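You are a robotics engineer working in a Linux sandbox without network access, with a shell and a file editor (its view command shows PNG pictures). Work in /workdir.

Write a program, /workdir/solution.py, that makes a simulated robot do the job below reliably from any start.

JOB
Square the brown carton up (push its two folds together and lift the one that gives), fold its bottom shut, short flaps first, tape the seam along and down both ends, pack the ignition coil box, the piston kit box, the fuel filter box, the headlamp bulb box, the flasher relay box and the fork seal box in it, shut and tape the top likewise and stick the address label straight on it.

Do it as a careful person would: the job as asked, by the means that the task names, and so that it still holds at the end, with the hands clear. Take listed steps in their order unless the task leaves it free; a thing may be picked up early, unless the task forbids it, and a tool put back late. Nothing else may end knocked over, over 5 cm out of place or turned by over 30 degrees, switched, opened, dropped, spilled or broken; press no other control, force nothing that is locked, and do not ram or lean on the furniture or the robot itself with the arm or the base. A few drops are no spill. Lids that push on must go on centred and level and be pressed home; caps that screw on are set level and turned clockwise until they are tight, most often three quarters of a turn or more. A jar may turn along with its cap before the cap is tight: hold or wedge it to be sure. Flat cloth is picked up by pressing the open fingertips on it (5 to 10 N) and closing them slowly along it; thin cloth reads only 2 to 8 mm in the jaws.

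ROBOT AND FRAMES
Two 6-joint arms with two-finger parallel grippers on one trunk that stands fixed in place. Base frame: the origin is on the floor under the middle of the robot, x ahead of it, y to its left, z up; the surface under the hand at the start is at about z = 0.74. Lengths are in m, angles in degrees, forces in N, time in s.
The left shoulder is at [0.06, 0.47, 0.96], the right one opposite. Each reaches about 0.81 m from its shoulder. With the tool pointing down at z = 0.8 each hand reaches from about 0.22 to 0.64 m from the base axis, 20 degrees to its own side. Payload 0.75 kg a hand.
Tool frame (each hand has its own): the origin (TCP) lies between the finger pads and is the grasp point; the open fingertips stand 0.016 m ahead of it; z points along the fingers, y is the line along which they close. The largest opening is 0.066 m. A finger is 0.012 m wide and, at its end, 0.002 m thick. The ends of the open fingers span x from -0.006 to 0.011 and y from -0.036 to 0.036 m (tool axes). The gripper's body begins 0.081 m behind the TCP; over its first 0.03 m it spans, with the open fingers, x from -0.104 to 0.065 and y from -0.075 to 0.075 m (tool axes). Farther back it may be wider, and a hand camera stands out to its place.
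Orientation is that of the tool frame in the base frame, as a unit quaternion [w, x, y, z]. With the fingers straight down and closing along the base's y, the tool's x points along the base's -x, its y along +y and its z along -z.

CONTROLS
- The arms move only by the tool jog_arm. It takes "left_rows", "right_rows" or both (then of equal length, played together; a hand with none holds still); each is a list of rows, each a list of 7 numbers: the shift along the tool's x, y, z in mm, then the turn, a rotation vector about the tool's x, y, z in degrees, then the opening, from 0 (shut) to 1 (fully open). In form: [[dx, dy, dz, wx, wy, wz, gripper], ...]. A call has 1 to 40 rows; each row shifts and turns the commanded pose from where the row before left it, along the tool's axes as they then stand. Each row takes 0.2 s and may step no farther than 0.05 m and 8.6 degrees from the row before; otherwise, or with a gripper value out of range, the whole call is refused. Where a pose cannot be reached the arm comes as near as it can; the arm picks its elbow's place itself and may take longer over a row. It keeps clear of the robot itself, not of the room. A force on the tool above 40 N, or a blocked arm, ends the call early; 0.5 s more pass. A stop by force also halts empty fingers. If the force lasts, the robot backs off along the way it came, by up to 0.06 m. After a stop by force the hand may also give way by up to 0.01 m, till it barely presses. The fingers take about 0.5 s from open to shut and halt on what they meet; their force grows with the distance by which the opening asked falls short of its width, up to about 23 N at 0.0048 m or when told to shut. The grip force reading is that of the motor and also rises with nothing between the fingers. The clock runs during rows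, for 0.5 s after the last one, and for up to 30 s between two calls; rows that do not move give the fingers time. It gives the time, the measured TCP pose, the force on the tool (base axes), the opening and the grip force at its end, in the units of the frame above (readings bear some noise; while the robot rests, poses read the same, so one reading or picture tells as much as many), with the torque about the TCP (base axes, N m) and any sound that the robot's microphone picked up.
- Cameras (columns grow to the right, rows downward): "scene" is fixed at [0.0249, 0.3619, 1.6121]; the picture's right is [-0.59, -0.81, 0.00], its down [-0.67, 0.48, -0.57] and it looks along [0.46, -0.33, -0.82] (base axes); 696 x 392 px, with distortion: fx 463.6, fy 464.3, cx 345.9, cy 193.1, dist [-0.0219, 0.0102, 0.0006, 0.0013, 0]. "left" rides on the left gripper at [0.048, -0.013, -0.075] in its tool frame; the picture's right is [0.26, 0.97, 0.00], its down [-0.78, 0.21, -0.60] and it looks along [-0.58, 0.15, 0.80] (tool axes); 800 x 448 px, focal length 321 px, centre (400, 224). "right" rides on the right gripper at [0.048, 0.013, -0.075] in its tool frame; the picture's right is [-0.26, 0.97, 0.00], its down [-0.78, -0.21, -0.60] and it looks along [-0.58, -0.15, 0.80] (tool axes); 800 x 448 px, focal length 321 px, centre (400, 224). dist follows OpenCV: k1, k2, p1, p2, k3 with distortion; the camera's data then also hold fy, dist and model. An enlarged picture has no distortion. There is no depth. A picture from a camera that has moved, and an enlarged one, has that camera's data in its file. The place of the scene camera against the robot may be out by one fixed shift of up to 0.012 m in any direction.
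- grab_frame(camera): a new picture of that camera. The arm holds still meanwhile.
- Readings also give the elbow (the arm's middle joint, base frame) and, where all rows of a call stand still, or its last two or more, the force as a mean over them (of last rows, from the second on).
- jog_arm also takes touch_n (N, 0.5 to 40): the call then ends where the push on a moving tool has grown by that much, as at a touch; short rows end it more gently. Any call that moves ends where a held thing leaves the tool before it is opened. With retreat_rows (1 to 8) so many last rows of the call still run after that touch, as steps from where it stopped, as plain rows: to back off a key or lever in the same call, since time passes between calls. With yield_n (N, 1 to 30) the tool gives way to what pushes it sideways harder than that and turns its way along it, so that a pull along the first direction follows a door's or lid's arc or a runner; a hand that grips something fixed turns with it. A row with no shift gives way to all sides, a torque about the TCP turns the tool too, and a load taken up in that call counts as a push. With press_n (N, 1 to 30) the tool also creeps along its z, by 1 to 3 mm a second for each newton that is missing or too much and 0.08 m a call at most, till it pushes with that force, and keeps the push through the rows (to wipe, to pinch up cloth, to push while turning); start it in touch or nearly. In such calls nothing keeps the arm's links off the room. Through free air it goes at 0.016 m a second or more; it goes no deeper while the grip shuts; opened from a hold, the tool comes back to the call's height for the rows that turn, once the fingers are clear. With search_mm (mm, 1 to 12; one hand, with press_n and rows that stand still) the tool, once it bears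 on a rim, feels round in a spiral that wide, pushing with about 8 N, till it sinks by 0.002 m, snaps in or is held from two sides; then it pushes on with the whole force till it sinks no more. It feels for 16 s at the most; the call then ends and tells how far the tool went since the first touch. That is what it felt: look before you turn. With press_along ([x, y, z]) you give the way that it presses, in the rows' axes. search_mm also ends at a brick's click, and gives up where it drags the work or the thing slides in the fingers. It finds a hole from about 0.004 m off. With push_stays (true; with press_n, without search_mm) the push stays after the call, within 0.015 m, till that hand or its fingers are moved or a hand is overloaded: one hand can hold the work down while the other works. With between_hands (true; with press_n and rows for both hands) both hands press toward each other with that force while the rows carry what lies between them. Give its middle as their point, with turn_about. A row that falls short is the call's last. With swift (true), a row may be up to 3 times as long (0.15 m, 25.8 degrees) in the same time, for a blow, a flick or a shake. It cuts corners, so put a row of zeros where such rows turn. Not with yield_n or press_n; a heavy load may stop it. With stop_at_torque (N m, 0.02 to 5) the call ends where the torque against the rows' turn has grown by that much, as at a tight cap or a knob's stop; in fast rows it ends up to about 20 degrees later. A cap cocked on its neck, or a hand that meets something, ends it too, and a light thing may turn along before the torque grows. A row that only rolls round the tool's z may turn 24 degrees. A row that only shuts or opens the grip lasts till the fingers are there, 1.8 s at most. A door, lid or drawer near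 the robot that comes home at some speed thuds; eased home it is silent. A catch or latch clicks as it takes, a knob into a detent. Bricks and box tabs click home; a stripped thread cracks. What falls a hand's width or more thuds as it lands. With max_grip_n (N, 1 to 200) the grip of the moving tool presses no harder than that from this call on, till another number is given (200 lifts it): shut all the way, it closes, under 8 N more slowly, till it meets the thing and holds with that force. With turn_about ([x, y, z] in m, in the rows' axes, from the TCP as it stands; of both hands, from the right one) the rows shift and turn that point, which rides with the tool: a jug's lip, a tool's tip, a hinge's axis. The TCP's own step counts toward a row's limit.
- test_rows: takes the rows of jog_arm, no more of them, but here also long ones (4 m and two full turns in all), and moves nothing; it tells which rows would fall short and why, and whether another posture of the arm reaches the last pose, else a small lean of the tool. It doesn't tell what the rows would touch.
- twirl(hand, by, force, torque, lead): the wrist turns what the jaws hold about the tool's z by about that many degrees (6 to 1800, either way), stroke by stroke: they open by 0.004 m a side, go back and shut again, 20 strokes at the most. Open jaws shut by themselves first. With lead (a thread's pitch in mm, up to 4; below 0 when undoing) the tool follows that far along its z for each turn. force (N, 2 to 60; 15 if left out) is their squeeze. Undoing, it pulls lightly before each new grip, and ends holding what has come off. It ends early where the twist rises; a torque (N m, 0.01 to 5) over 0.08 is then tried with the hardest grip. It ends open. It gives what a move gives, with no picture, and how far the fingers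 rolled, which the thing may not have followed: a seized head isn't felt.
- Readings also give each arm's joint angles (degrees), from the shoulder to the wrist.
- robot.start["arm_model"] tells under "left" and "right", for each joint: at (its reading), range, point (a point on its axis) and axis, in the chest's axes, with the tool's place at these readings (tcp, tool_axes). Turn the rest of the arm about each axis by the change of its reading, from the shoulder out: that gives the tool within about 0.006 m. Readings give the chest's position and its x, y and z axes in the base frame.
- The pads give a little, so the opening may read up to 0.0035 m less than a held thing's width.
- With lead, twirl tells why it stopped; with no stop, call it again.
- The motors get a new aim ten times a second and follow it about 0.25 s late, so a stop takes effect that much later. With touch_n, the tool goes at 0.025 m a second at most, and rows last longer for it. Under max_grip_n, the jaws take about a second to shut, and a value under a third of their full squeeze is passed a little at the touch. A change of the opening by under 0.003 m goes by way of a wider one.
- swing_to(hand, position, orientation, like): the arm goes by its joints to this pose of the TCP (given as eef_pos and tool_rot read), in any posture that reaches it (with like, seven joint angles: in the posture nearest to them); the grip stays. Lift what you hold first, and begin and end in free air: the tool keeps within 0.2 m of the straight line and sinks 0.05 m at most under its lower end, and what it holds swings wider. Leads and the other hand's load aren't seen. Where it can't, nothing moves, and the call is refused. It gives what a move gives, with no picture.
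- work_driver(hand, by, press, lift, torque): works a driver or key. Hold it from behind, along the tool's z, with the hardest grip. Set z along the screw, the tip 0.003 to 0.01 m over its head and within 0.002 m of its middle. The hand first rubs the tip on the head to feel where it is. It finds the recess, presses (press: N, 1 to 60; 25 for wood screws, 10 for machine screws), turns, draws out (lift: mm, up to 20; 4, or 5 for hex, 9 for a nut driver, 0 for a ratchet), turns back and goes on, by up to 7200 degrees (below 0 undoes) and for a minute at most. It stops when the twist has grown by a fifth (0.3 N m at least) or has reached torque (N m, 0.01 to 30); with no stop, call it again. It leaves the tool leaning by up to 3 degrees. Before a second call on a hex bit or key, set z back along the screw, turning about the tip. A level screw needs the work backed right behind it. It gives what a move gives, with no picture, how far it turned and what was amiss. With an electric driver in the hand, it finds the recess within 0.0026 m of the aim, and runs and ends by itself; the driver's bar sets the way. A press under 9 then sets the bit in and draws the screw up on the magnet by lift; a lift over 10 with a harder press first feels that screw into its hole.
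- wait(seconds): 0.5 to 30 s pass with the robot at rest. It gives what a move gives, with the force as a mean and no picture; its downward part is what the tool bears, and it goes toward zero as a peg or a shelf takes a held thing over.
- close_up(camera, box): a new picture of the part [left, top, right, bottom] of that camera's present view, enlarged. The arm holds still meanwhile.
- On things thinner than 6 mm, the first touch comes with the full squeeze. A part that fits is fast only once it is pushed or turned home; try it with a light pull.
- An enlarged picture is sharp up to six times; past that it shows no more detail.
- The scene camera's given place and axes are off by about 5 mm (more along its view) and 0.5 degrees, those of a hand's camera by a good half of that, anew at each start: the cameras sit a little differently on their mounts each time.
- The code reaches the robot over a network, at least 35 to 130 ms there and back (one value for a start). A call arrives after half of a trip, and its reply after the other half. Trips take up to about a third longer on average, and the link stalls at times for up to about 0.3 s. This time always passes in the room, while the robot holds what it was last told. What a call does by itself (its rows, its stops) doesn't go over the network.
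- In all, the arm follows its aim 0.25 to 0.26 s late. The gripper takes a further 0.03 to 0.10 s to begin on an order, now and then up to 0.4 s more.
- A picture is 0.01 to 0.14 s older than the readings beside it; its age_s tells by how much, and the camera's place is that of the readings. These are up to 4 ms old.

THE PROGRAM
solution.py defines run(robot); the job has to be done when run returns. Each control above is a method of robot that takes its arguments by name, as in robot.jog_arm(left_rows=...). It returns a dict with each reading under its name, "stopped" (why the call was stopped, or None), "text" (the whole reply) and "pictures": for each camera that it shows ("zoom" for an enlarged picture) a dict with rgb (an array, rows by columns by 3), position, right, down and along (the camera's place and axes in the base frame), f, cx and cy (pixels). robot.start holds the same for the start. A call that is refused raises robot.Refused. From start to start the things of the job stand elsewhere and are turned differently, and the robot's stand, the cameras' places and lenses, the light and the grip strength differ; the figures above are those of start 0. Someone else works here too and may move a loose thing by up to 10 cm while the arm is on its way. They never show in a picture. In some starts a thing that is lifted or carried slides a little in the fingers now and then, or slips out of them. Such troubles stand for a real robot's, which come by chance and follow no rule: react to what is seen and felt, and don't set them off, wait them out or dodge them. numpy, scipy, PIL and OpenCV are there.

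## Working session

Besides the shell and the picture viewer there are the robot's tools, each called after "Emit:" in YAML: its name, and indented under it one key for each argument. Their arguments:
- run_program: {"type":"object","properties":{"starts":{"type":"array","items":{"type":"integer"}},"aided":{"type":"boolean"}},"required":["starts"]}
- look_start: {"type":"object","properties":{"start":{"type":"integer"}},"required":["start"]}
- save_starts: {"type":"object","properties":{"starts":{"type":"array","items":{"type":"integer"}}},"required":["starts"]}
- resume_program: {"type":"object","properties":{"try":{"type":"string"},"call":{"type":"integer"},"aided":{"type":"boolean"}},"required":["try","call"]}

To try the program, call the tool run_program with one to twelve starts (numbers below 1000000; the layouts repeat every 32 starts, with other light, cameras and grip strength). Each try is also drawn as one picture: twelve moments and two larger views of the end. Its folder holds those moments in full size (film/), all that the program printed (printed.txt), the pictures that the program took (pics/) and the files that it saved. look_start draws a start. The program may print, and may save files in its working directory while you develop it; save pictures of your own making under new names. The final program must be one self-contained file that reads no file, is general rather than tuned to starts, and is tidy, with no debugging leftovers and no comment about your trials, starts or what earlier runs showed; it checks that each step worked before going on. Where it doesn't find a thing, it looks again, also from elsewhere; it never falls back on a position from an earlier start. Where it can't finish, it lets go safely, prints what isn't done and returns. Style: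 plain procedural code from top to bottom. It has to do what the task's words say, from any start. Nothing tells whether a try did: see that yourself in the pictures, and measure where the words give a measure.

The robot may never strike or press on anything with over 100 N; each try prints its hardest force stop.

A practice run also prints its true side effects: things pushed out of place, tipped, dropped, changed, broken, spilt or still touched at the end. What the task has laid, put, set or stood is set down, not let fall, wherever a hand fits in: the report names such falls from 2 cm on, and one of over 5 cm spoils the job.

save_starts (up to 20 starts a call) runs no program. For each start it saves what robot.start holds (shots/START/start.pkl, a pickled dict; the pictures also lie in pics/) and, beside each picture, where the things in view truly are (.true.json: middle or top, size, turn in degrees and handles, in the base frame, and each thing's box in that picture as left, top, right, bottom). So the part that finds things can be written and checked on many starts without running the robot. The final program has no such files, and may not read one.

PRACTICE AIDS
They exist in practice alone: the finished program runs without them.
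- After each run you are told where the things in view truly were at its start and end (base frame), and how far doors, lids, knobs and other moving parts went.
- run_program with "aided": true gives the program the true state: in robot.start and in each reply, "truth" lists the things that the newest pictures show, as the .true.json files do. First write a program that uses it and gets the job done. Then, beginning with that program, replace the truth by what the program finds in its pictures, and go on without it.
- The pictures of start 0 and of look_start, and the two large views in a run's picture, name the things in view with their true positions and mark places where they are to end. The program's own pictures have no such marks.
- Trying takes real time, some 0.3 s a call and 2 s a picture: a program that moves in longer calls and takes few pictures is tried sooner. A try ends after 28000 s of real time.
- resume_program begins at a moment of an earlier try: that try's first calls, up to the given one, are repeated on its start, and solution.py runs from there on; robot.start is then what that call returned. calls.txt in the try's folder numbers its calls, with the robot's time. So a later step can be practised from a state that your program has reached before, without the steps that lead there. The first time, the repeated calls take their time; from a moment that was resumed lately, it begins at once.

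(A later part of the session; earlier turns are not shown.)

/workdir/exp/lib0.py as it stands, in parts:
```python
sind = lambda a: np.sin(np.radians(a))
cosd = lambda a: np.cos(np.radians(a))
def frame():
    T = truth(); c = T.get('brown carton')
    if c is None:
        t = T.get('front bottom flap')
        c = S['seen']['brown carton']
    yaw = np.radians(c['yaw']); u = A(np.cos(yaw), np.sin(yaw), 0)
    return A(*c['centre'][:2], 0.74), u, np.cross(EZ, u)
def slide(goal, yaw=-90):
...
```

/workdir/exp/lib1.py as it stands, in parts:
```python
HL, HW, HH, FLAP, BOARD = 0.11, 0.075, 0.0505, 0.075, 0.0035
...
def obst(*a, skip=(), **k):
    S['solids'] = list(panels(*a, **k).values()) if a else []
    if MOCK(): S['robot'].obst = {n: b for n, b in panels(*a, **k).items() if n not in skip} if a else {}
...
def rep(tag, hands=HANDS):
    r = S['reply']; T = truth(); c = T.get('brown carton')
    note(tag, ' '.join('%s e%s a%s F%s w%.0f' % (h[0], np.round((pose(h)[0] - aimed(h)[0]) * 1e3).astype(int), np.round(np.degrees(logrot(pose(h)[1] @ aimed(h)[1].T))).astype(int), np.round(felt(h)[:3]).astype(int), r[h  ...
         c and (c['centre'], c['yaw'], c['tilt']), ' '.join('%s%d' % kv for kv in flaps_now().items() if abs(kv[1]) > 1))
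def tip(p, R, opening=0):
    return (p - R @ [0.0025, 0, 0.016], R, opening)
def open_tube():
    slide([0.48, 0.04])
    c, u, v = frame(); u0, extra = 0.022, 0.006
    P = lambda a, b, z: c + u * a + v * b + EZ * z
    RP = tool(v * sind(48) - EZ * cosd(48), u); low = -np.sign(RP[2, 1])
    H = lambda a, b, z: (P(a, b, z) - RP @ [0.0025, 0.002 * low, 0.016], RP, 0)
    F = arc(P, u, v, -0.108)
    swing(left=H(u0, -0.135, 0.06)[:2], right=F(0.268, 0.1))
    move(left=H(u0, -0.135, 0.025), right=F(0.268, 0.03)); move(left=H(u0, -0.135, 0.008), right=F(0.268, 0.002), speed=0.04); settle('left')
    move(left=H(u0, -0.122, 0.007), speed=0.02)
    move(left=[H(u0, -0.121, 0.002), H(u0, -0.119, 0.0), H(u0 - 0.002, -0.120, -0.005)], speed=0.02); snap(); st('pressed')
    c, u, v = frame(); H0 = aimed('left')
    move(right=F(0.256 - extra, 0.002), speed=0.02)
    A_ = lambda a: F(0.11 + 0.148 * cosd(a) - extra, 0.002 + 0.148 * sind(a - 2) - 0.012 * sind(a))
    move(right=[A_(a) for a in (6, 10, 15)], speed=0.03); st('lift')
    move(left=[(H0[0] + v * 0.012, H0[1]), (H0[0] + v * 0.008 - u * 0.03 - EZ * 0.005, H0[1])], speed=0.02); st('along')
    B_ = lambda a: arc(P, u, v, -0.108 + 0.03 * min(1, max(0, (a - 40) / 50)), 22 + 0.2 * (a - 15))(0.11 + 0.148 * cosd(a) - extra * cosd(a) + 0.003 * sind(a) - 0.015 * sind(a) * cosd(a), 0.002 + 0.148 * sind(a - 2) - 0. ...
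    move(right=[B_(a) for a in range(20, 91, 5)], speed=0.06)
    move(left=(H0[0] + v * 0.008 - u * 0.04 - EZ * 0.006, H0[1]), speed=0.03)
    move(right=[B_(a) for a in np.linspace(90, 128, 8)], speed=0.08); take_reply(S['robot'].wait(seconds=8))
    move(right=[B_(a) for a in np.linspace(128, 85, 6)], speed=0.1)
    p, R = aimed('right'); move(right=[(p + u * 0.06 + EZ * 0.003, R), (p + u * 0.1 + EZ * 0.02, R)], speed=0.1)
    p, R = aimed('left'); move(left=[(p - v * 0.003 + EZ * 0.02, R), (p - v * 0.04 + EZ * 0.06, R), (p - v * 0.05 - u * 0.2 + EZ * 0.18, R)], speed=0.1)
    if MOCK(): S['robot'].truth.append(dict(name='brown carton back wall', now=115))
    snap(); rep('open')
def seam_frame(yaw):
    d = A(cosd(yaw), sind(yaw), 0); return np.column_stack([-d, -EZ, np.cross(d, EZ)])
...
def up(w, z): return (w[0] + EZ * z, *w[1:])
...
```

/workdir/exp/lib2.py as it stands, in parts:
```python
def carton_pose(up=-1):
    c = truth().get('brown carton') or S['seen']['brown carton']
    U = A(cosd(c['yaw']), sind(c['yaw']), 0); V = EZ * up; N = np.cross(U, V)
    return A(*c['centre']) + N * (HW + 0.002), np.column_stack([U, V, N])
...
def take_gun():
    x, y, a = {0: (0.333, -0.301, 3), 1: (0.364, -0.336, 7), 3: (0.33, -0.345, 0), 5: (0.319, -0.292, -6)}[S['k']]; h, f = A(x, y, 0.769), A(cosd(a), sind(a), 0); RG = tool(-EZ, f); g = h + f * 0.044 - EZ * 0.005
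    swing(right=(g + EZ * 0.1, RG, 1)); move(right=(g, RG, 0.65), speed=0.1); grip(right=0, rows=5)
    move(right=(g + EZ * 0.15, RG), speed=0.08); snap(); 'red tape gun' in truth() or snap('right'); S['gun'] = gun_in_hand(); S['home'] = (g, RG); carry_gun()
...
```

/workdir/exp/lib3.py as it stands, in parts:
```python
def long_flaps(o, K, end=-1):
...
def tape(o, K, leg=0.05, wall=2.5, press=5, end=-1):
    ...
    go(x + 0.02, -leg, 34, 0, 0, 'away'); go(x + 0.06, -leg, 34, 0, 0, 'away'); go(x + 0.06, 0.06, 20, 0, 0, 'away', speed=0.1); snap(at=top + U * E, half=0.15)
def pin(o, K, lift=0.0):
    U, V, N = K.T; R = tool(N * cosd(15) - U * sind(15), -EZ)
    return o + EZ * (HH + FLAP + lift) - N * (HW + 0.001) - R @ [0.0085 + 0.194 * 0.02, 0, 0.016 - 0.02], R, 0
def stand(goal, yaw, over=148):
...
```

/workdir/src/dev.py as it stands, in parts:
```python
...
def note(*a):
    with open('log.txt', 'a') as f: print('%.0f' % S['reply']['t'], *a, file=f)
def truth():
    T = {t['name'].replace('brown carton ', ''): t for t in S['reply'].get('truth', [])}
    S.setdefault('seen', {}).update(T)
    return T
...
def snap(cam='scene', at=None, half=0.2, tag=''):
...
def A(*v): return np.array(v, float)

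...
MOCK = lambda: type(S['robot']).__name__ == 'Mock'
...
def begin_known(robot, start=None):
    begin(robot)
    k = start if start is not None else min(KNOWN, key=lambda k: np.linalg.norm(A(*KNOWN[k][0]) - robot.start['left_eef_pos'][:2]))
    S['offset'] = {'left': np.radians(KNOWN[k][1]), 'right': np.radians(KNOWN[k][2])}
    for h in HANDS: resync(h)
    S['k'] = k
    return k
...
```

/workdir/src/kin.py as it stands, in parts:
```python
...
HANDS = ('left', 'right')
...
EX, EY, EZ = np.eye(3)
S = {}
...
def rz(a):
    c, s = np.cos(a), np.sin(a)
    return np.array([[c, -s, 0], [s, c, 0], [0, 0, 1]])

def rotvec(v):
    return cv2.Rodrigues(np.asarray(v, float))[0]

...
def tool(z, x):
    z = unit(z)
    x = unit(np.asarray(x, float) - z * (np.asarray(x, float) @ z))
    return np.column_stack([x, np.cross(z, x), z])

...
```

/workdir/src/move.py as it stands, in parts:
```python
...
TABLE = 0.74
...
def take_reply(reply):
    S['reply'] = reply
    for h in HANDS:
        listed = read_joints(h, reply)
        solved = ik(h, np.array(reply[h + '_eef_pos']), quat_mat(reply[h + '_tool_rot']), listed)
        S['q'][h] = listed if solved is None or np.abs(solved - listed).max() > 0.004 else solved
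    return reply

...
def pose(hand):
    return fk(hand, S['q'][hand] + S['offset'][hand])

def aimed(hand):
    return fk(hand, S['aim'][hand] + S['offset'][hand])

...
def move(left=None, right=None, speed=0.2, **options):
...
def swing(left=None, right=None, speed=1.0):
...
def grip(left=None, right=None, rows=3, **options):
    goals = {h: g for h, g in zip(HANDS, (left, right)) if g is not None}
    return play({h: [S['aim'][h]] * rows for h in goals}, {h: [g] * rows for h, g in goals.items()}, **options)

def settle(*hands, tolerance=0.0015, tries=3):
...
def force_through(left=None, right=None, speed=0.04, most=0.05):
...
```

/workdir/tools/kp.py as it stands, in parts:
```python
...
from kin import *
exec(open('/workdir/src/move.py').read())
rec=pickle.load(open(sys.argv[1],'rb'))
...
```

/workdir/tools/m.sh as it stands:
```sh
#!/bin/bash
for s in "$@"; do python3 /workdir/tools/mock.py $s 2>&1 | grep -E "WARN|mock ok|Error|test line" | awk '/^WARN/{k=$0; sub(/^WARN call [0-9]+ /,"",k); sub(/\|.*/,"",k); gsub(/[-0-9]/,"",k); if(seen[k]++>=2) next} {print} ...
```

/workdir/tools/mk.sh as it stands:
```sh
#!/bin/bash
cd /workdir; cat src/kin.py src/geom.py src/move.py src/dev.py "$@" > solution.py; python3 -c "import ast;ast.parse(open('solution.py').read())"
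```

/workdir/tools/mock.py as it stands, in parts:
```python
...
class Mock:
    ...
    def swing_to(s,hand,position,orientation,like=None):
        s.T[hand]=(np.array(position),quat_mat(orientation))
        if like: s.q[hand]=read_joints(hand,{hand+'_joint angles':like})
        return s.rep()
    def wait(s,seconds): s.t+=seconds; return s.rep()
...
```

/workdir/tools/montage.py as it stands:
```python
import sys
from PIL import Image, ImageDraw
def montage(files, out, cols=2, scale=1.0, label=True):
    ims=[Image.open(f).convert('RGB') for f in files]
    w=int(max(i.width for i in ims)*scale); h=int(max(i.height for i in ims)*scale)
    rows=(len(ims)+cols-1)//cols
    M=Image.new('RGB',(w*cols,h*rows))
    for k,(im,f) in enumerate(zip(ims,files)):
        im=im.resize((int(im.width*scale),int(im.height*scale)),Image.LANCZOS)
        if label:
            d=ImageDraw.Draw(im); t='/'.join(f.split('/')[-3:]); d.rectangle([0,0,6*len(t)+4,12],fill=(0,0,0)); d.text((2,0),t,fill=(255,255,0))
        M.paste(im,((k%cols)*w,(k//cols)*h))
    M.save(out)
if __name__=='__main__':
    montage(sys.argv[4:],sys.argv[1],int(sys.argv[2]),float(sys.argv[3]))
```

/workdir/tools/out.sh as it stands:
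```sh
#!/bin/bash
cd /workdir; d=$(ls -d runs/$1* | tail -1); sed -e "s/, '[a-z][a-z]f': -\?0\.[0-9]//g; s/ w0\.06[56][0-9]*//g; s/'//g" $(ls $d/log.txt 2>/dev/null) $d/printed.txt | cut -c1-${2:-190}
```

Emit:
run_program:
  starts: [3,5]
  aided: true

```text
start 3: the program crashed; ended at 114 s after 76 calls; force stops 0; side effects: post carton left is still touched; post carton left bottom is still touched; post carton front bottom is still touched; picture: runs/050_start3/film.png
truly, at the start (base frame, m): brown carton middle [0.426, 0.034, 0.742], turned -91.0 degrees; ignition coil box middle [0.537, 0.35, 0.764], turned -94.0 degrees; brown carton inside top [0.382, 0.035, 0.818], turned -91.0 degrees; piston kit box middle [0.353, 0.382, 0.765], turned -92.0 degrees; fuel filter box middle [0.444, 0.37, 0.762], turned -99.0 degrees; headlamp bulb box middle [0.433, 0.26, 0.763], turned -93.0 degrees; flasher relay box middle [0.526, 0.241, 0.763], turned -100.0 degrees; fork seal box middle [0.342, 0.276, 0.756], turned -98.0 degrees; address label middle [0.415, -0.481, 0.815], turned -84.0 degrees; brown carton back bottom flap middle [0.334, -0.113, 0.751], turned to 0.0 degrees (shut 90.0, open 0.0); brown carton right bottom flap middle [0.337, -0.149, 0.744], turned to -0.0 degrees (shut 90.0, open 0.0); brown carton front bottom flap middle [0.338, 0.036, 0.742], turned to 0.0 degrees (shut 90.0, open 0.0); brown carton left bottom flap middle [0.342, 0.071, 0.748], turned to 0.0 degrees (shut 90.0, open 0.0); brown carton back wall middle [0.423, -0.116, 0.751], turned to 178.0 degrees (shut 90.0, open 0.0); order tray middle [0.438, 0.315, 0.746], turned -96.0 degrees; new pad pin middle [0.537, 0.508, 0.766], turned 35.0 degrees
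truly, at the end (base frame, m): brown carton middle [0.452, 0.03, 0.862], turned 145.0 degrees; ignition coil box middle [0.537, 0.35, 0.764], turned -94.0 degrees; brown carton inside top [0.409, -0.032, 0.909], turned 145.0 degrees; piston kit box middle [0.353, 0.382, 0.765], turned -92.0 degrees; fuel filter box middle [0.444, 0.37, 0.762], turned -99.0 degrees; headlamp bulb box middle [0.433, 0.26, 0.763], turned -93.0 degrees; flasher relay box middle [0.526, 0.241, 0.763], turned -100.0 degrees; fork seal box middle [0.342, 0.276, 0.756], turned -98.0 degrees; address label middle [0.415, -0.481, 0.815], turned -84.0 degrees; brown carton left bottom flap middle [0.47, -0.05, 0.949], turned to -2.1 degrees (shut 90.0, open 0.0); brown carton front bottom flap middle [0.452, 0.029, 0.951], turned to 5.2 degrees (shut 90.0, open 0.0); brown carton left wall middle [0.467, -0.051, 0.864], turned to 45.8 degrees (shut 90.0, open 0.0); brown carton left top flap middle [0.467, -0.061, 0.78], turned to -11.5 degrees (shut 90.0, open 0.0); brown carton back bottom flap middle [0.304, 0.001, 0.955], turned to -1.1 degrees (shut 90.0, open 0.0); brown carton front top flap middle [0.442, 0.017, 0.776], turned to 19.8 degrees (shut 90.0, open 0.0); brown carton back wall middle [0.302, -0.001, 0.867], turned to 134.2 degrees (shut 90.0, open 0.0)
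truly, parts that move: brown carton back bottom flap turns from 90 (shut) to 0 (open) degrees: 0 at the start, -6.9 to 4.2 on the way, -1.1 at the end; brown carton right bottom flap turns from 90 (shut) to 0 (open) degrees: -0 at the start, -3 to 1.5 on the way, -1.4 at the end; brown carton front bottom flap turns from 90 (shut) to 0 (open) degrees: 0 at the start, -4.2 to 10.1 on the way, 5.2 at the end; brown carton left bottom flap turns from 90 (shut) to 0 (open) degrees: 0 at the start, -5 to 0.8 on the way, -2.1 at the end; brown carton back wall turns from 90 (shut) to 0 (open) degrees: 178 at the start, 45 to 178 on the way, 134.2 at the end; brown carton left wall turns from 90 (shut) to 0 (open) degrees: 2 at the start, 2 to 135 on the way, 45.8 at the end; brown carton left top flap turns from 90 (shut) to 0 (open) degrees: 0 at the start, -11.6 to 1.1 on the way, -11.5 at the end; brown carton back top flap turns from 90 (shut) to 0 (open) degrees: 0 at the start, 0 to 0 on the way, 0 at the end
Traceback (most recent call last):
  File "solution.py", line 697, in run
    short_flaps(*carton_pose()); o, K = carton_pose(); long_flaps(o, K)
    ~~~~~~~~~~~^^^^^^^^^^^^^^^^
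  File "solution.py", line 690, in short_flaps
    force_through(right=[pad(s, g - 12), pad(s, g)], most=0.03, speed=0.05); snap(); rep('fold %d' % g)
    ~~~~~~~~~~~~~^^^^^^^^^^^^^^^^^^^^^^^^^^^^^^^^^^^^^^^^^^^^^^^^^^^^^^^^^^
  File "solution.py", line 311, in force_through
    if not move(**{h: g[min(k, len(g) - 1)] for h, g in goals.items()}, speed=speed, bias=bias):
           ~~~~^^^^^^^^^^^^^^^^^^^^^^^^^^^^^^^^^^^^^^^^^^^^^^^^^^^^^^^^^^^^^^^^^^^^^^^^^^^^^^^^
  File "solution.py", line 218, in move
    return play({h: joint_path(h, poses[h]) for h in goals}, grips, **options)
  File "solution.py", line 201, in play
    return send(rows, **options)
  File "solution.py", line 178, in send
    resync(h)
    ~~~~~~^^^
  File "solution.py", line 138, in resync
    take_reply(S['robot'].swing_to(hand=hand, position=p.tolist(), orientation=Rot.from_matrix(R).as_quat()[[3, 0, 1, 2]].tolist(), like=angles.tolist()))
               ~~~~~~~~~~~~~~~~~~~^^^^^^^^^^^^^^^^^^^^^^^^^^^^^^^^^^^^^^^^^^^^^^^^^^^^^^^^^^^^^^^^^^^^^^^^^^^^^^^^^^^^^^^^^^^^^^^^^^^^^^^^^^^^^^^^^^^^^^^
Refused: it found no way there; nothing moved

start 5: the program crashed; ended at 103 s after 62 calls; force stops 1, the hardest at 40 N; side effects: post carton front bottom is still touched; picture: runs/050_start5/film.png
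truly, at the start (base frame, m): brown carton middle [0.41, 0.05, 0.742], turned -90.0 degrees; ignition coil box middle [0.526, 0.341, 0.764], turned -87.0 degrees; brown carton inside top [0.365, 0.05, 0.818], turned -90.0 degrees; piston kit box middle [0.339, 0.352, 0.765], turned -85.0 degrees; fuel filter box middle [0.431, 0.35, 0.762], turned -92.0 degrees; headlamp bulb box middle [0.433, 0.24, 0.763], turned -86.0 degrees; flasher relay box middle [0.528, 0.231, 0.763], turned -93.0 degrees; fork seal box middle [0.34, 0.246, 0.756], turned -91.0 degrees; address label middle [0.455, -0.461, 0.815], turned -93.0 degrees; new pad pin middle [0.487, 0.508, 0.766], turned 35.0 degrees; order tray middle [0.432, 0.295, 0.746], turned -89.0 degrees; new brake pad middle [0.55, 0.485, 0.783], turned -90.0 degrees; pad holder middle [0.525, 0.51, 0.753], turned -90.0 degrees; new brake pad middle [0.55, 0.535, 0.783], turned -90.0 degrees; brown carton back bottom flap middle [0.321, -0.1, 0.751], turned to 0.0 degrees (shut 90.0, open 0.0); brown carton front bottom flap middle [0.321, 0.05, 0.742], turned to 0.0 degrees (shut 90.0, open 0.0)
truly, at the end (base frame, m): brown carton middle [0.459, 0.029, 0.862], turned 142.0 degrees; ignition coil box middle [0.526, 0.341, 0.764], turned -87.0 degrees; brown carton inside top [0.412, -0.031, 0.909], turned 142.0 degrees; piston kit box middle [0.339, 0.352, 0.765], turned -85.0 degrees; fuel filter box middle [0.431, 0.35, 0.762], turned -92.0 degrees; headlamp bulb box middle [0.433, 0.24, 0.763], turned -86.0 degrees; flasher relay box middle [0.528, 0.231, 0.763], turned -93.0 degrees; fork seal box middle [0.34, 0.246, 0.756], turned -91.0 degrees; address label middle [0.455, -0.461, 0.815], turned -93.0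 degrees; brown carton front bottom flap middle [0.455, 0.024, 0.951], turned to 12.3 degrees (shut 90.0, open 0.0); brown carton back bottom flap middle [0.366, -0.092, 0.955], turned to -1.3 degrees (shut 90.0, open 0.0); brown carton right bottom flap middle [0.324, 0.038, 0.949], turned to -1.3 degrees (shut 90.0, open 0.0); brown carton left bottom flap middle [0.502, -0.099, 0.949], turned to -0.9 degrees (shut 90.0, open 0.0); brown carton back wall middle [0.365, -0.093, 0.866], turned to 89.9 degrees (shut 90.0, open 0.0); brown carton right wall middle [0.323, 0.036, 0.864], turned to 90.1 degrees (shut 90.0, open 0.0); brown carton left wall middle [0.5, -0.101, 0.864], turned to 90.1 degrees (shut 90.0, open 0.0)
truly, parts that move: brown carton back bottom flap turns from 90 (shut) to 0 (open) degrees: 0 at the start, -7.7 to 3.9 on the way, -1.3 at the end; brown carton front bottom flap turns from 90 (shut) to 0 (open) degrees: 0 at the start, -4.3 to 12.3 on the way, 12.3 at the end; brown carton left wall turns from 90 (shut) to 0 (open) degrees: 2 at the start, 2 to 135 on the way, 90.1 at the end; brown carton left bottom flap turns from 90 (shut) to 0 (open) degrees: 0 at the start, -1 to 0.2 on the way, -0.9 at the end; brown carton back wall turns from 90 (shut) to 0 (open) degrees: 178 at the start, 45 to 178 on the way, 89.9 at the end; brown carton right bottom flap turns from 90 (shut) to 0 (open) degrees: -0 at the start, -5 to 1.5 on the way, -1.3 at the end; brown carton left top flap turns from 90 (shut) to 0 (open) degrees: 0 at the start, 0 to 0 on the way, 0 at the end; brown carton back top flap turns from 90 (shut) to 0 (open) degrees: 0 at the start, 0 to 0 on the way, 0 at the end
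Traceback (most recent call last):
  File "solution.py", line 697, in run
    short_flaps(*carton_pose()); o, K = carton_pose(); long_flaps(o, K)
    ~~~~~~~~~~~^^^^^^^^^^^^^^^^
  File "solution.py", line 688, in short_flaps
    move(right=[up(pad(s, -20), 0.05), pad(s, -20), pad(s, 0)], speed=0.12); rep('at')
    ~~~~^^^^^^^^^^^^^^^^^^^^^^^^^^^^^^^^^^^^^^^^^^^^^^^^^^^^^^^^^^^^^^^^^^^
  File "solution.py", line 218, in move
    return play({h: joint_path(h, poses[h]) for h in goals}, grips, **options)
                    ~~~~~~~~~~^^^^^^^^^^^^^
  File "solution.py", line 156, in joint_path
    raise ValueError('%s hand cannot reach %s %s %s' % (hand, np.round(p, 3), np.round(R.T, 2).tolist(), q if q is None else np.degrees(q).round()))
ValueError: right hand cannot reach [ 0.509 -0.081  1.017] [[-0.6, -0.77, -0.22], [-0.79, 0.62, 0.0], [0.14, 0.18, -0.97]] None
```

```bash
cd /workdir; for r in 050_start3 050_start5; do tools/out.sh $r 170 | grep -v '^ \|^Trace' | sed -n '6,22p'; echo; done; python3 tools/montage.py view/a.png 2 0.9 $(ls runs/050_start5/s*.jpg | tail -3) $(ls runs/050_start3/s*.jpg | tail -1)
```

```text
69 pinch l e[-1  2 -1] a[0 0 0] F[-1  1  3] w0 r e[2 3 3] a[ 0 -1  1] F[-3 -3 -3] w2 ([0.494, 0.052, 0.742], -90.0, 0) bb4 bw103 rw76 lw76
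77 down l e[-1  2 -1] a[0 0 0] F[-1  0  3] w0 r e[-3  4  5] a[1 0 0] F[ 1  0 -7] w2 ([0.44, 0.015, 0.866], 142.0, 90) bw104 rw75 lw75
84 pinned l e[0 0 4] a[1 0 0] F[  0   0 -17] w0 r e[-3  4  5] a[1 0 0] F[ 1  0 -6] w2 ([0.44, 0.015, 0.866], 142.0, 90) bw104 rw75 lw75
86 shear 95 l e[0 1 4] a[1 0 0] F[  0   0 -17] w0 r e[ 1 -2  3] a[1 0 0] F[  2   0 -11] w2 ([0.438, 0.013, 0.866], 142.0, 90) fb-2 bw82 lw97 rw97
89 shear 115 l e[1 2 4] a[1 0 0] F[  0   0 -16] w0 r e[-4  7  3] a[ 1 -1  0] F[  5   0 -17] w3 ([0.442, 0.018, 0.866], 142.0, 90) bb-6 fb1 bw67 lw113 rw113
91 shear 132 l e[1 2 4] a[1 0 0] F[ -1   0 -16] w0 r e[-2  3  2] a[1 0 0] F[  7  -1 -21] w3 ([0.441, 0.016, 0.866], 142.0, 90) bb-6 fb-1 bw48 lw131 rw131
93 shear 148 l e[ 6  6 -1] a[1 0 1] F[ -1  -1 -14] w0 r e[-10  11   0] a[0 0 3] F[ 10  -3 -18] w3 ([0.451, 0.029, 0.863], 146.0, 90) bb-5 fb6 rb-3 bw45 lw135 rw135
93 shear 148 l e[ 6  6 -1] a[2 0 1] F[ -1  -1 -14] w0 r e[-9 11  0] a[0 0 3] F[ 11  -2 -15] w3 ([0.452, 0.029, 0.862], 146.0, 90) bb-5 fb7 rb-3 bw45 lw135 rw135
97 waited l e[ 6  7 -1] a[2 0 1] F[ -1  -1 -14] w0 r e[-8 11  0] a[0 0 3] F[ 10  -3 -14] w3 ([0.452, 0.029, 0.862], 146.0, 90) bb-5 fb7 rb-3 bw45 lw135 rw135
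101 released l e[ 5  6 -1] a[1 0 1] F[ -1  -1 -14] w0 r e[1 1 1] a[ 0 -1  0] F[-1  0 -2] w46 ([0.451, 0.027, 0.862], 144.0, 88) fb8 bw90 rb-1 rw89 lw89
102 stood l e[ 5  6 -1] a[1 0 1] F[ -1  -1 -14] w0 r e[ 0  1 -2] a[0 0 0] F[-1 -1  2] w46 ([0.451, 0.027, 0.862], 144.0, 88) fb9 rb-1 bw90 lw89 rw89
106 at l e[ 5  6 -1] a[1 0 1] F[ -1  -1 -14] w0 r e[ 1  0 -2] a[0 0 0] F[1 1 1] w40 ([0.451, 0.027, 0.862], 144.0, 88) fb9 lw87 rb-1 bw92 lt1
108 fold 30 l e[ 5  5 -1] a[1 0 1] F[ -1   0 -14] w0 r e[ 5 -5  2] a[ 0  0 -1] F[-1  2  0] w40 ([0.451, 0.027, 0.862], 144.0, 88) fb9 lw69 rb-1 bw110 lt-3
110 fold 55 l e[ 5  5 -1] a[1 0 1] F[ -1  -1 -14] w0 r e[ 3 -5  2] a[0 0 0] F[-3  2 -2] w40 ([0.451, 0.027, 0.862], 144.0, 88) lb-3 fb9 lw54 rb-1 lt-8 bw125
111 fold 80 l e[ 6  6 -1] a[2 0 1] F[ -1  -1 -14] w0 r e[ 4 -2  7] a[ 1  0 -1] F[ -1   6 -13] w40 ([0.451, 0.028, 0.862], 144.0, 88) lb-5 fb10 lw44 lt-10 ft18 bw135
114 stopped stopped in row 1 (right hand): the held thing left the tool; the commanded pose is now the measured one
Refused: it found no way there; nothing moved

57 open l e[ 0 -2  1] a[0 0 0] F[-2  1  3] w0 r e[ 0 -2 -1] a[0 0 0] F[ 0  1 -2] w66 ([0.495, 0.053, 0.742], -90.0, 0) rb1 rw74 bb-1 bw105
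69 pinch l e[-1  0  0] a[0 0 0] F[-2  1  4] w0 r e[2 1 5] a[ 0 -1  0] F[-1 -1 -4] w3 ([0.497, 0.057, 0.742], -90.0, 0) bb3 bw106 rw73 lw73
76 down l e[-1  1  0] a[0 0 0] F[-1  1  3] w0 r e[-3  3  6] a[1 0 0] F[ 0 -1 -7] w2 ([0.444, 0.014, 0.866], 142.0, 90) bw106 rw73 lw73
84 pinned l e[0 0 7] a[0 0 0] F[  0  -1 -18] w0 r e[-2  3  6] a[1 0 0] F[ 0 -2 -6] w2 ([0.444, 0.014, 0.866], 142.0, 90) bw106 rw73 lw73
86 shear 95 l e[2 2 7] a[1 0 0] F[  0  -1 -17] w0 r e[-2  0  4] a[0 0 0] F[  2  -1 -14] w2 ([0.444, 0.013, 0.866], 142.0, 90) fb-2 bw86 lw93 rw93
88 shear 115 l e[3 2 6] a[1 0 0] F[  0  -1 -17] w0 r e[-5 11  3] a[1 0 1] F[  6  -2 -21] w3 ([0.451, 0.022, 0.866], 142.0, 90) bb-7 fb5 bw70 lw109 rw109
91 shear 132 l e[2 1 6] a[1 0 0] F[  0   0 -16] w0 r e[-4  4  1] a[0 0 1] F[  6  -4 -22] w2 ([0.45, 0.021, 0.866], 142.0, 91) bb-6 fb4 rb-1 bw52 lw127 rw127
93 shear 148 l e[8 6 2] a[1 0 1] F[ -1  -2 -14] w0 r e[-9  9  0] a[0 0 2] F[ 10  -3 -19] w2 ([0.459, 0.03, 0.862], 143.0, 90) bb-4 fb9 rb-4 bw45 lw135 rw135
93 shear 148 l e[9 7 2] a[1 0 1] F[ -1  -2 -15] w0 r e[-8  9  1] a[0 0 2] F[ 10  -3 -16] w2 ([0.46, 0.031, 0.862], 144.0, 90) bb-5 fb9 rb-4 bw45 lw135 rw135
97 waited l e[9 7 2] a[1 0 1] F[ -1  -2 -15] w0 r e[-7 10  1] a[0 0 2] F[ 10  -3 -16] w2 ([0.46, 0.031, 0.862], 144.0, 90) bb-5 fb9 rb-5 bw45 lw135 rw135
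102 released l e[7 5 2] a[1 0 1] F[ -1  -2 -15] w0 r e[ 6 -3  4] a[ 0 -1  0] F[-2 -1 -4] w46 ([0.459, 0.029, 0.862], 142.0, 89) fb12 bw89 rb-1 lw90 rw90
103 stood l e[6 5 2] a[1 0 1] F[ -1  -1 -15] w0 r e[ 0 -2 -1] a[0 0 0] F[0 0 2] w46 ([0.459, 0.029, 0.862], 142.0, 89) fb12 bb-1 rb-1 bw89 rw90 lw90
ValueError: right hand cannot reach [ 0.509 -0.081  1.017] [[-0.6, -0.77, -0.22], [-0.79, 0.62, 0.0], [0.14, 0.18, -0.97]] None
```

View /workdir/view/a.png

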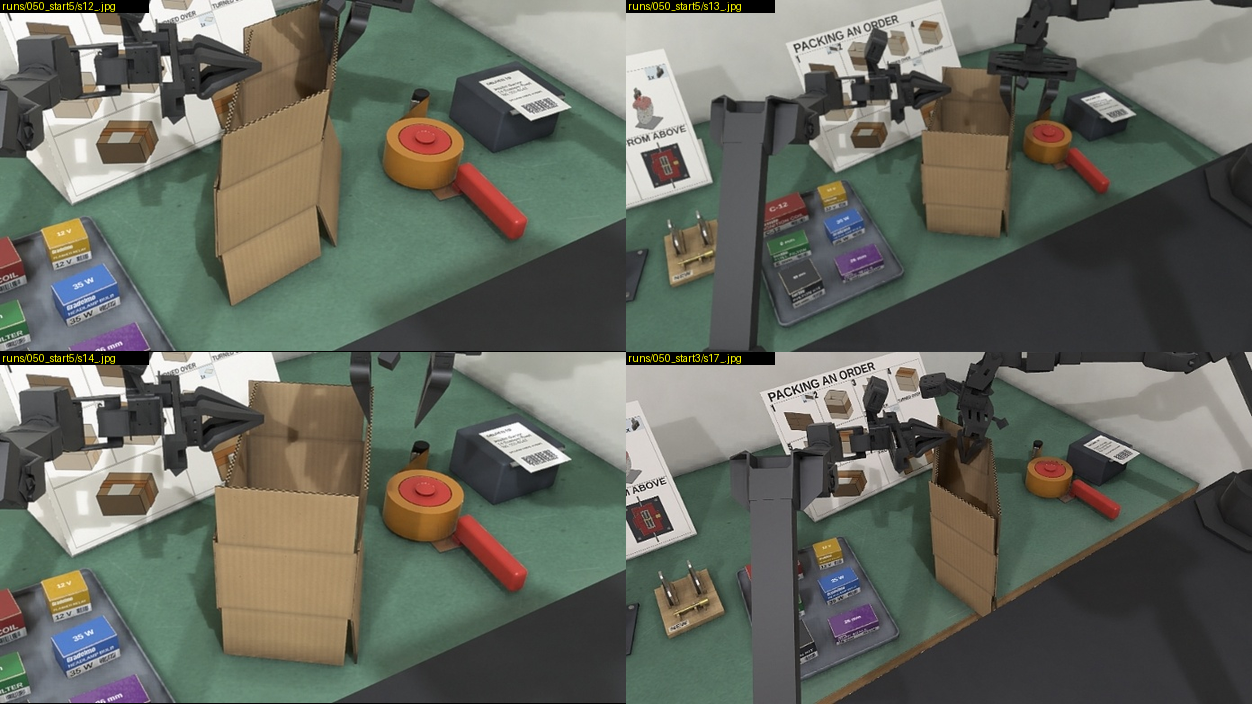

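```bash
cd /workdir
python3 - <<'EOF'
s=open('/workdir/exp/lib3.py').read()
i=s.index("def pin(")
s=s[:i]+'''def stand(goal, yaw):
    snap(); c, u, v = frame(); th = 180 - truth()['back wall']['now']
    K0 = np.column_stack([u, v, EZ]); o0 = c + EZ * 0.002 + (u * cosd(th) + EZ * sind(th)) * 0.074
    obst(c + EZ * HW, K0, {}, th=th, skip=['flapb-1'])
    hold = lambda o, K, back=0: (o + K @ A(cosd(th) * 0.074, -HH - FLAP + 0.022 - back, sind(th) * 0.074), K @ tool(EY, EX))
    p, R = aimed('right'); move(right=(p - v * 0.15 + EZ * 0.05, R))
    K1 = seam_frame(yaw); o1 = A(*goal, TABLE + HH + FLAP)
    Km = rz(-0.5) @ rotvec(u * -np.pi * 0.42) @ K0
    carry = [hold(o0 + EZ * 0.04, K0), hold(A(0.46, -0.01, TABLE + 0.17), rotvec(u * -np.pi / 6) @ K0), hold(A(0.41, -0.04, TABLE + 0.17), Km), hold(o1 + EZ * 0.03, K1)]
    swing(right=[hold(o0 + EZ * 0.035, K0, 0.085)] + carry); move(right=hold(o0, K0, 0.05)); move(right=(*hold(o0, K0), 0.8), speed=0.08); grip(right=0, rows=4); rep('pinch'); obst()
    move(right=carry, speed=0.12); move(right=hold(o1 - EZ * 0.002, K1), speed=0.04); rep('down'); grip(right=0.5); move(right=hold(o1, K1, 0.07), speed=0.1); snap(at=o1, half=0.25); rep('stood')
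    return o1, K1
def short_flaps(o, K, end=-1, top=125, r=0.045):
    U, V, N = K.T; rim = o + EZ * (HH - 0.003); side = {'left': 1, 'right': -1}
    def pad(h, g):
        s = side[h]; lean = 20 - 7 * np.clip((g - 30) / 60, 0, 1); R = tool(-EZ * cosd(lean) + N * s * sind(lean), -N * s)
        p = rim + U * s * (HL - 0.0015 - r * sind(g) + 0.0035 * cosd(g)) + EZ * (r * cosd(g) + 0.0035 * sind(g)) + N * s * 0.022 * np.clip(g / 60, 0.5, 1)
        return p - R @ [0.0025, np.sign(R[:, 1] @ U) * s * 0.02, 0.016], R, 0.6
    def brace(h, out, z):
        s = side[h]; R = tool(-U * s * sind(38) - EZ * cosd(38), U * s) if s > 0 else rotvec(U * np.radians(0)) @ tool(U * sind(28) - EZ * cosd(28), -U)
        return tip(rim + U * s * (HL + out) + EZ * z, R, 1)
    for h, b in (HANDS, HANDS[::-1]):
        obst(o, K, {(end, 'r'): 70 * (h == 'right')})
        swing(**{b: [brace(b, 0.035, 0.0), brace(b, 0, -0.015)]}); swing(**{h: [up(pad(h, -18), 0.04), pad(h, top)]})
        obst(o, K, {}, skip=['flapr%+d' % end, 'flapl%+d' % end])
        move(**{h: [pad(h, -18), pad(h, -4)], b: [brace(b, 0.02, -0.012), brace(b, 0.007, -0.012)]}, speed=0.08); snap(); rep('at')
        for g in (25, 50, 80, 105, top):
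            force_through(**{h: [pad(h, g - 12), pad(h, g)], b: brace(b, 0.007, -0.012)}, most=0.03, speed=0.05); snap(); rep('fold %d' % g)
        take_reply(S['robot'].wait(seconds=3)); snap(at=o, half=0.25)
        move(**{h: [pad(h, 100), up(pad(h, 70), 0.01), up(pad(h, 60), 0.06)], b: [brace(b, 0.007, -0.012), brace(b, 0.02, -0.012), brace(b, 0.035, 0.0)]}, speed=0.1); snap(); rep('released')
        if h == 'left': obst(o, K, {(end, 'r'): 70}); swing(left=brace('left', 0.035, 0.0))
'''
open('/workdir/exp/lib3.py','w').write(s)
s=open('/workdir/exp/lib1.py').read()
s=s.replace("slide([0.48, 0.04])","slide([0.48, {3: 0.015, 5: 0.035, 0: 0.045, 1: 0.03}[S['k']]])").replace("move(left=(H0[0] + v * 0.008 - u * 0.04 - EZ * 0.006, H0[1]), speed=0.03)","move(left=(H0[0] + v * 0.008 - u * 0.02 - EZ * 0.006, H0[1]), speed=0.03)")
s=s.replace("np.linspace(90, 128, 8)], speed=0.08); take_reply(S['robot'].wait(seconds=8))","np.linspace(90, 143, 10)], speed=0.08); take_reply(S['robot'].wait(seconds=6)); snap(); rep('sheared')").replace("np.linspace(128, 85, 6)","np.linspace(143, 88, 7)")
s=s.replace("right=F(0.268, 0.002), speed=0.04); settle('left')","right=F(0.268, -0.002), speed=0.04); settle('left'); z0 = (pose('right')[0] - aimed('right')[0])[2] - 0.002; note('table', z0); F0 = F; F = lambda a, z: F0(a, z + z0); move(right=F(0.268, 0.003), speed=0.02)").replace("move(right=F(0.256 - extra, 0.002), speed=0.02)","move(right=F(0.256 - extra, 0.003), speed=0.02)")
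open('/workdir/exp/lib1.py','w').write(s)
EOF
cat > exp/e28.py <<'EOF'
def run(robot):
    begin_known(robot); open_tube(); o, K = stand([0.395, -0.05], -38)
    if MOCK(): robot.truth[0].update(centre=list(o - K[:, 2] * 0.077), yaw=142)
    short_flaps(o, K); o, K = carton_pose(); long_flaps(o, K)
    obst(o, K, {(-1, s): 90 for s in 'rlfb'}, skip=['flapf-1', 'flapb-1', 'flapr-1'])
    take_gun(); snap(); tape(*carton_pose())
EOF
tools/mk.sh exp/lib0.py exp/lib1.py exp/lib2.py exp/lib3.py exp/e28.py; tools/m.sh 3 | grep -v 'table\|q5' 
```

```text
WARN call 8 {'left body': -2} | open_tube move(left=H(u0, -0.135, 0.025), right=F(0.268, 0.03)); move(left=H(u0,
WARN call 9 {'left body': -2} | open_tube move(left=H(u0, -0.135, 0.025), right=F(0.268, 0.03)); move(left=H(u0,
    raise ValueError('%s hand cannot reach %s' % (hand, np.round(waypoints[0][0], 3)))
ValueError: right hand cannot reach [ 0.513 -0.143  0.928]
```

```bash
cd /workdir; sed -i 's/rotvec(U \* np.radians(0)) @ tool(U \* sind(28) - EZ \* cosd(28), -U)/rotvec(U * np.radians(-18)) @ tool(U * sind(33) - EZ * cosd(33), -U)/; s/brace(b, \(0.0[0-9]*\), -0.012)/brace(b, \1, -0.016)/g' exp/lib3.py; tools/mk.sh exp/lib0.py exp/lib1.py exp/lib2.py exp/lib3.py exp/e28.py; tools/m.sh 3 | grep -v 'table\|q5' 
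```

```text
WARN call 8 {'left body': -2} | open_tube move(left=H(u0, -0.135, 0.025), right=F(0.268, 0.03)); move(left=H(u0,
WARN call 9 {'left body': -2} | open_tube move(left=H(u0, -0.135, 0.025), right=F(0.268, 0.03)); move(left=H(u0,
    raise ValueError('%s hand cannot reach %s %s %s' % (hand, np.round(p, 3), np.round(R.T, 2).tolist(), q if q is None else np.degrees(q).round()))
ValueError: left hand cannot reach [ 0.343 -0.035  0.996] [[0.59, 0.76, -0.28], [0.79, -0.62, -0.0], [-0.17, -0.22, -0.96]] None
```

```bash
cd /workdir; sed -i 's/R = tool(-EZ \* cosd(lean) + N \* s \* sind(lean), -N \* s)$/R = tool(-EZ * cosd(lean) + N * s * sind(lean), -N * s); R = rotvec(N * np.radians(12 * (s > 0))) @ R/' exp/lib3.py; tools/mk.sh exp/lib0.py exp/lib1.py exp/lib2.py exp/lib3.py exp/e28.py; tools/m.sh 3 | grep -v 'table\|q5' 
```

```text
WARN call 8 {'left body': -2} | open_tube move(left=H(u0, -0.135, 0.025), right=F(0.268, 0.03)); move(left=H(u0,
WARN call 9 {'left body': -2} | open_tube move(left=H(u0, -0.135, 0.025), right=F(0.268, 0.03)); move(left=H(u0,
WARN call 65 {'right flapb-1': -2} | push return move(**goals, speed=speed, bias={h: effort(h, goals[h][-1] if i
WARN call 66 {'right flapb-1': -2} | push return move(**goals, speed=speed, bias={h: effort(h, goals[h][-1] if i
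WARN call 69 {'left wallf': -3, 'right flapb-1': -2} | push return move(**goals, speed=speed, bias={h: effort(h, goals[h][-1] if i
mock ok, t=256
```

```bash
cd /workdir; python3 - <<'EOF'
s=open('/workdir/src/move.py').read()
s=s.replace("""    take_reply(S['robot'].swing_to(hand=hand, position=p.tolist(), orientation=Rot.from_matrix(R).as_quat()[[3, 0, 1, 2]].tolist(), like=angles.tolist()))
    S['cmd'][hand] = q
""","""    try:
        take_reply(S['robot'].swing_to(hand=hand, position=p.tolist(), orientation=Rot.from_matrix(R).as_quat()[[3, 0, 1, 2]].tolist(), like=angles.tolist()))
    except S['robot'].Refused:
        q = S['q'][hand].copy(); note('resync refused', hand)
    S['cmd'][hand] = q
""")
open('/workdir/src/move.py','w').write(s)
EOF
tools/mk.sh exp/lib0.py exp/lib1.py exp/lib2.py exp/lib3.py exp/e28.py
```

```text
(no output)
```

Emit:
run_program:
  starts: [3,5]
  aided: true

```text
start 3: the program crashed; ended at 71 s after 37 calls; force stops 0; side effects: post carton back bottom is still touched; picture: runs/051_start3/film.png
truly, at the start (base frame, m): brown carton middle [0.426, 0.034, 0.742], turned -91.0 degrees; ignition coil box middle [0.537, 0.35, 0.764], turned -94.0 degrees; brown carton inside top [0.382, 0.035, 0.818], turned -91.0 degrees; piston kit box middle [0.353, 0.382, 0.765], turned -92.0 degrees; fuel filter box middle [0.444, 0.37, 0.762], turned -99.0 degrees; headlamp bulb box middle [0.433, 0.26, 0.763], turned -93.0 degrees; flasher relay box middle [0.526, 0.241, 0.763], turned -100.0 degrees; fork seal box middle [0.342, 0.276, 0.756], turned -98.0 degrees; address label middle [0.415, -0.481, 0.815], turned -84.0 degrees; brown carton back bottom flap middle [0.334, -0.113, 0.751], turned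 to 0.0 degrees (shut 90.0, open 0.0); brown carton right bottom flap middle [0.337, -0.149, 0.744], turned to -0.0 degrees (shut 90.0, open 0.0); brown carton front bottom flap middle [0.338, 0.036, 0.742], turned to 0.0 degrees (shut 90.0, open 0.0); brown carton left bottom flap middle [0.342, 0.071, 0.748], turned to 0.0 degrees (shut 90.0, open 0.0); brown carton back wall middle [0.423, -0.116, 0.751], turned to 178.0 degrees (shut 90.0, open 0.0); order tray middle [0.438, 0.315, 0.746], turned -96.0 degrees; new pad pin middle [0.537, 0.508, 0.766], turned 35.0 degrees
truly, at the end (base frame, m): brown carton middle [0.496, 0.039, 0.742], turned -87.0 degrees; ignition coil box middle [0.537, 0.35, 0.764], turned -94.0 degrees; brown carton inside top [0.451, 0.037, 0.818], turned -87.0 degrees; piston kit box middle [0.353, 0.382, 0.765], turned -92.0 degrees; fuel filter box middle [0.444, 0.37, 0.762], turned -99.0 degrees; headlamp bulb box middle [0.433, 0.26, 0.763], turned -93.0 degrees; flasher relay box middle [0.526, 0.241, 0.763], turned -100.0 degrees; fork seal box middle [0.342, 0.276, 0.756], turned -98.0 degrees; address label middle [0.415, -0.481, 0.815], turned -84.0 degrees; brown carton back bottom flap middle [0.407, 0.039, 0.894], turned to 2.6 degrees (shut 90.0, open 0.0); brown carton back wall middle [0.496, 0.044, 0.895], turned to 88.4 degrees (shut 90.0, open 0.0); brown carton left bottom flap middle [0.406, 0.149, 0.819], turned to -0.1 degrees (shut 90.0, open 0.0); brown carton right bottom flap middle [0.416, -0.073, 0.818], turned to 1.5 degrees (shut 90.0, open 0.0); brown carton front bottom flap middle [0.407, 0.035, 0.742], turned to 0.1 degrees (shut 90.0, open 0.0); brown carton left wall middle [0.49, 0.153, 0.819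], turned to 91.6 degrees (shut 90.0, open 0.0); brown carton back top flap middle [0.584, 0.048, 0.895], turned to 0.0 degrees (shut 90.0, open 0.0)
truly, parts that move: brown carton back bottom flap turns from 90 (shut) to 0 (open) degrees: 0 at the start, -1.3 to 2.6 on the way, 2.6 at the end; brown carton right bottom flap turns from 90 (shut) to 0 (open) degrees: -0 at the start, -0 to 1.5 on the way, 1.5 at the end; brown carton front bottom flap turns from 90 (shut) to 0 (open) degrees: 0 at the start, -0.6 to 0.2 on the way, 0.1 at the end; brown carton left bottom flap turns from 90 (shut) to 0 (open) degrees: 0 at the start, -0.1 to 0.5 on the way, -0.1 at the end; brown carton back wall turns from 90 (shut) to 0 (open) degrees: 178 at the start, 45 to 178 on the way, 88.4 at the end; brown carton left wall turns from 90 (shut) to 0 (open) degrees: 2 at the start, 2 to 135 on the way, 91.6 at the end; brown carton left top flap turns from 90 (shut) to 0 (open) degrees: 0 at the start, 0 to 0 on the way, 0 at the end; brown carton back top flap turns from 90 (shut) to 0 (open) degrees: 0 at the start, 0 to 0 on the way, 0 at the end
Traceback (most recent call last):
  File "solution.py", line 693, in run
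    begin_known(robot); open_tube(); o, K = stand([0.395, -0.05], -38)
                                            ~~~~~^^^^^^^^^^^^^^^^^^^^^
  File "solution.py", line 671, in stand
    move(right=carry, speed=0.12); move(right=hold(o1 - EZ * 0.002, K1), speed=0.04); rep('down'); grip(right=0.5); move(right=hold(o1, K1, 0.07), speed=0.1); snap(at=o1, half=0.25); rep('stood')
    ~~~~^^^^^^^^^^^^^^^^^^^^^^^^^
  File "solution.py", line 221, in move
    return play({h: joint_path(h, poses[h]) for h in goals}, grips, **options)
                    ~~~~~~~~~~^^^^^^^^^^^^^
  File "solution.py", line 159, in joint_path
    raise ValueError('%s hand cannot reach %s %s %s' % (hand, np.round(p, 3), np.round(R.T, 2).tolist(), q if q is None else np.degrees(q).round()))
ValueError: right hand cannot reach [ 0.407 -0.012  1.026] [[0.05, -1.0, 0.0], [-0.5, -0.03, -0.87], [0.86, 0.05, -0.5]] [  69.   27.  -13.  117.  -62. -179.]

start 5: the program crashed; ended at 58 s after 31 calls; force stops 0; side effects: none; picture: runs/051_start5/film.png
truly, at the start (base frame, m): brown carton middle [0.41, 0.05, 0.742], turned -90.0 degrees; ignition coil box middle [0.526, 0.341, 0.764], turned -87.0 degrees; brown carton inside top [0.365, 0.05, 0.818], turned -90.0 degrees; piston kit box middle [0.339, 0.352, 0.765], turned -85.0 degrees; fuel filter box middle [0.431, 0.35, 0.762], turned -92.0 degrees; headlamp bulb box middle [0.433, 0.24, 0.763], turned -86.0 degrees; flasher relay box middle [0.528, 0.231, 0.763], turned -93.0 degrees; fork seal box middle [0.34, 0.246, 0.756], turned -91.0 degrees; address label middle [0.455, -0.461, 0.815], turned -93.0 degrees; new pad pin middle [0.487, 0.508, 0.766], turned 35.0 degrees; order tray middle [0.432, 0.295, 0.746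], turned -89.0 degrees; new brake pad middle [0.55, 0.485, 0.783], turned -90.0 degrees; pad holder middle [0.525, 0.51, 0.753], turned -90.0 degrees; new brake pad middle [0.55, 0.535, 0.783], turned -90.0 degrees; brown carton back bottom flap middle [0.321, -0.1, 0.751], turned to 0.0 degrees (shut 90.0, open 0.0); brown carton front bottom flap middle [0.321, 0.05, 0.742], turned to 0.0 degrees (shut 90.0, open 0.0)
truly, at the end (base frame, m): brown carton middle [0.496, 0.055, 0.742], turned -87.0 degrees; ignition coil box middle [0.526, 0.341, 0.764], turned -87.0 degrees; piston kit box middle [0.339, 0.352, 0.765], turned -85.0 degrees; fuel filter box middle [0.431, 0.35, 0.762], turned -92.0 degrees; headlamp bulb box middle [0.433, 0.24, 0.763], turned -86.0 degrees; flasher relay box middle [0.528, 0.236, 0.763], turned -91.0 degrees; fork seal box middle [0.34, 0.246, 0.756], turned -91.0 degrees; address label middle [0.455, -0.461, 0.815], turned -93.0 degrees; brown carton right bottom flap middle [0.417, -0.059, 0.819], turned to 1.5 degrees (shut 90.0, open 0.0); brown carton left bottom flap middle [0.406, 0.163, 0.819], turned to 0.2 degrees (shut 90.0, open 0.0); brown carton right wall middle [0.501, -0.056, 0.819], turned to 90.5 degrees (shut 90.0, open 0.0); red tape gun middle [0.424, -0.285, 0.769], turned -7.0 degrees; brown carton back bottom flap middle [0.408, 0.052, 0.896], turned to -1.2 degrees (shut 90.0, open 0.0); brown carton left wall middle [0.491, 0.167, 0.819], turned to 90.5 degrees (shut 90.0, open 0.0); order tray middle [0.432, 0.295, 0.746], turned -89.0 degrees; brown carton right top flap middle [0.586, -0.052, 0.818], turned to -0.0 degrees (shut 90.0, open 0.0)
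truly, parts that move: brown carton back bottom flap turns from 90 (shut) to 0 (open) degrees: 0 at the start, -1.2 to 0 on the way, -1.2 at the end; brown carton front bottom flap turns from 90 (shut) to 0 (open) degrees: 0 at the start, -0.8 to 0.2 on the way, -0.1 at the end; brown carton left wall turns from 90 (shut) to 0 (open) degrees: 2 at the start, 2 to 135 on the way, 90.5 at the end; brown carton left bottom flap turns from 90 (shut) to 0 (open) degrees: 0 at the start, 0 to 0.5 on the way, 0.2 at the end; brown carton back wall turns from 90 (shut) to 0 (open) degrees: 178 at the start, 45 to 178 on the way, 89.5 at the end; brown carton right bottom flap turns from 90 (shut) to 0 (open) degrees: -0 at the start, -0 to 3.5 on the way, 1.5 at the end; brown carton left top flap turns from 90 (shut) to 0 (open) degrees: 0 at the start, 0 to 0 on the way, 0 at the end; brown carton back top flap turns from 90 (shut) to 0 (open) degrees: 0 at the start, 0 to 0 on the way, 0 at the end
Traceback (most recent call last):
  File "solution.py", line 693, in run
    begin_known(robot); open_tube(); o, K = stand([0.395, -0.05], -38)
                                            ~~~~~^^^^^^^^^^^^^^^^^^^^^
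  File "solution.py", line 662, in stand
    snap(); c, u, v = frame(); th = 180 - truth()['back wall']['now']
                                          ~~~~~~~^^^^^^^^^^^^^
KeyError: 'back wall'
```

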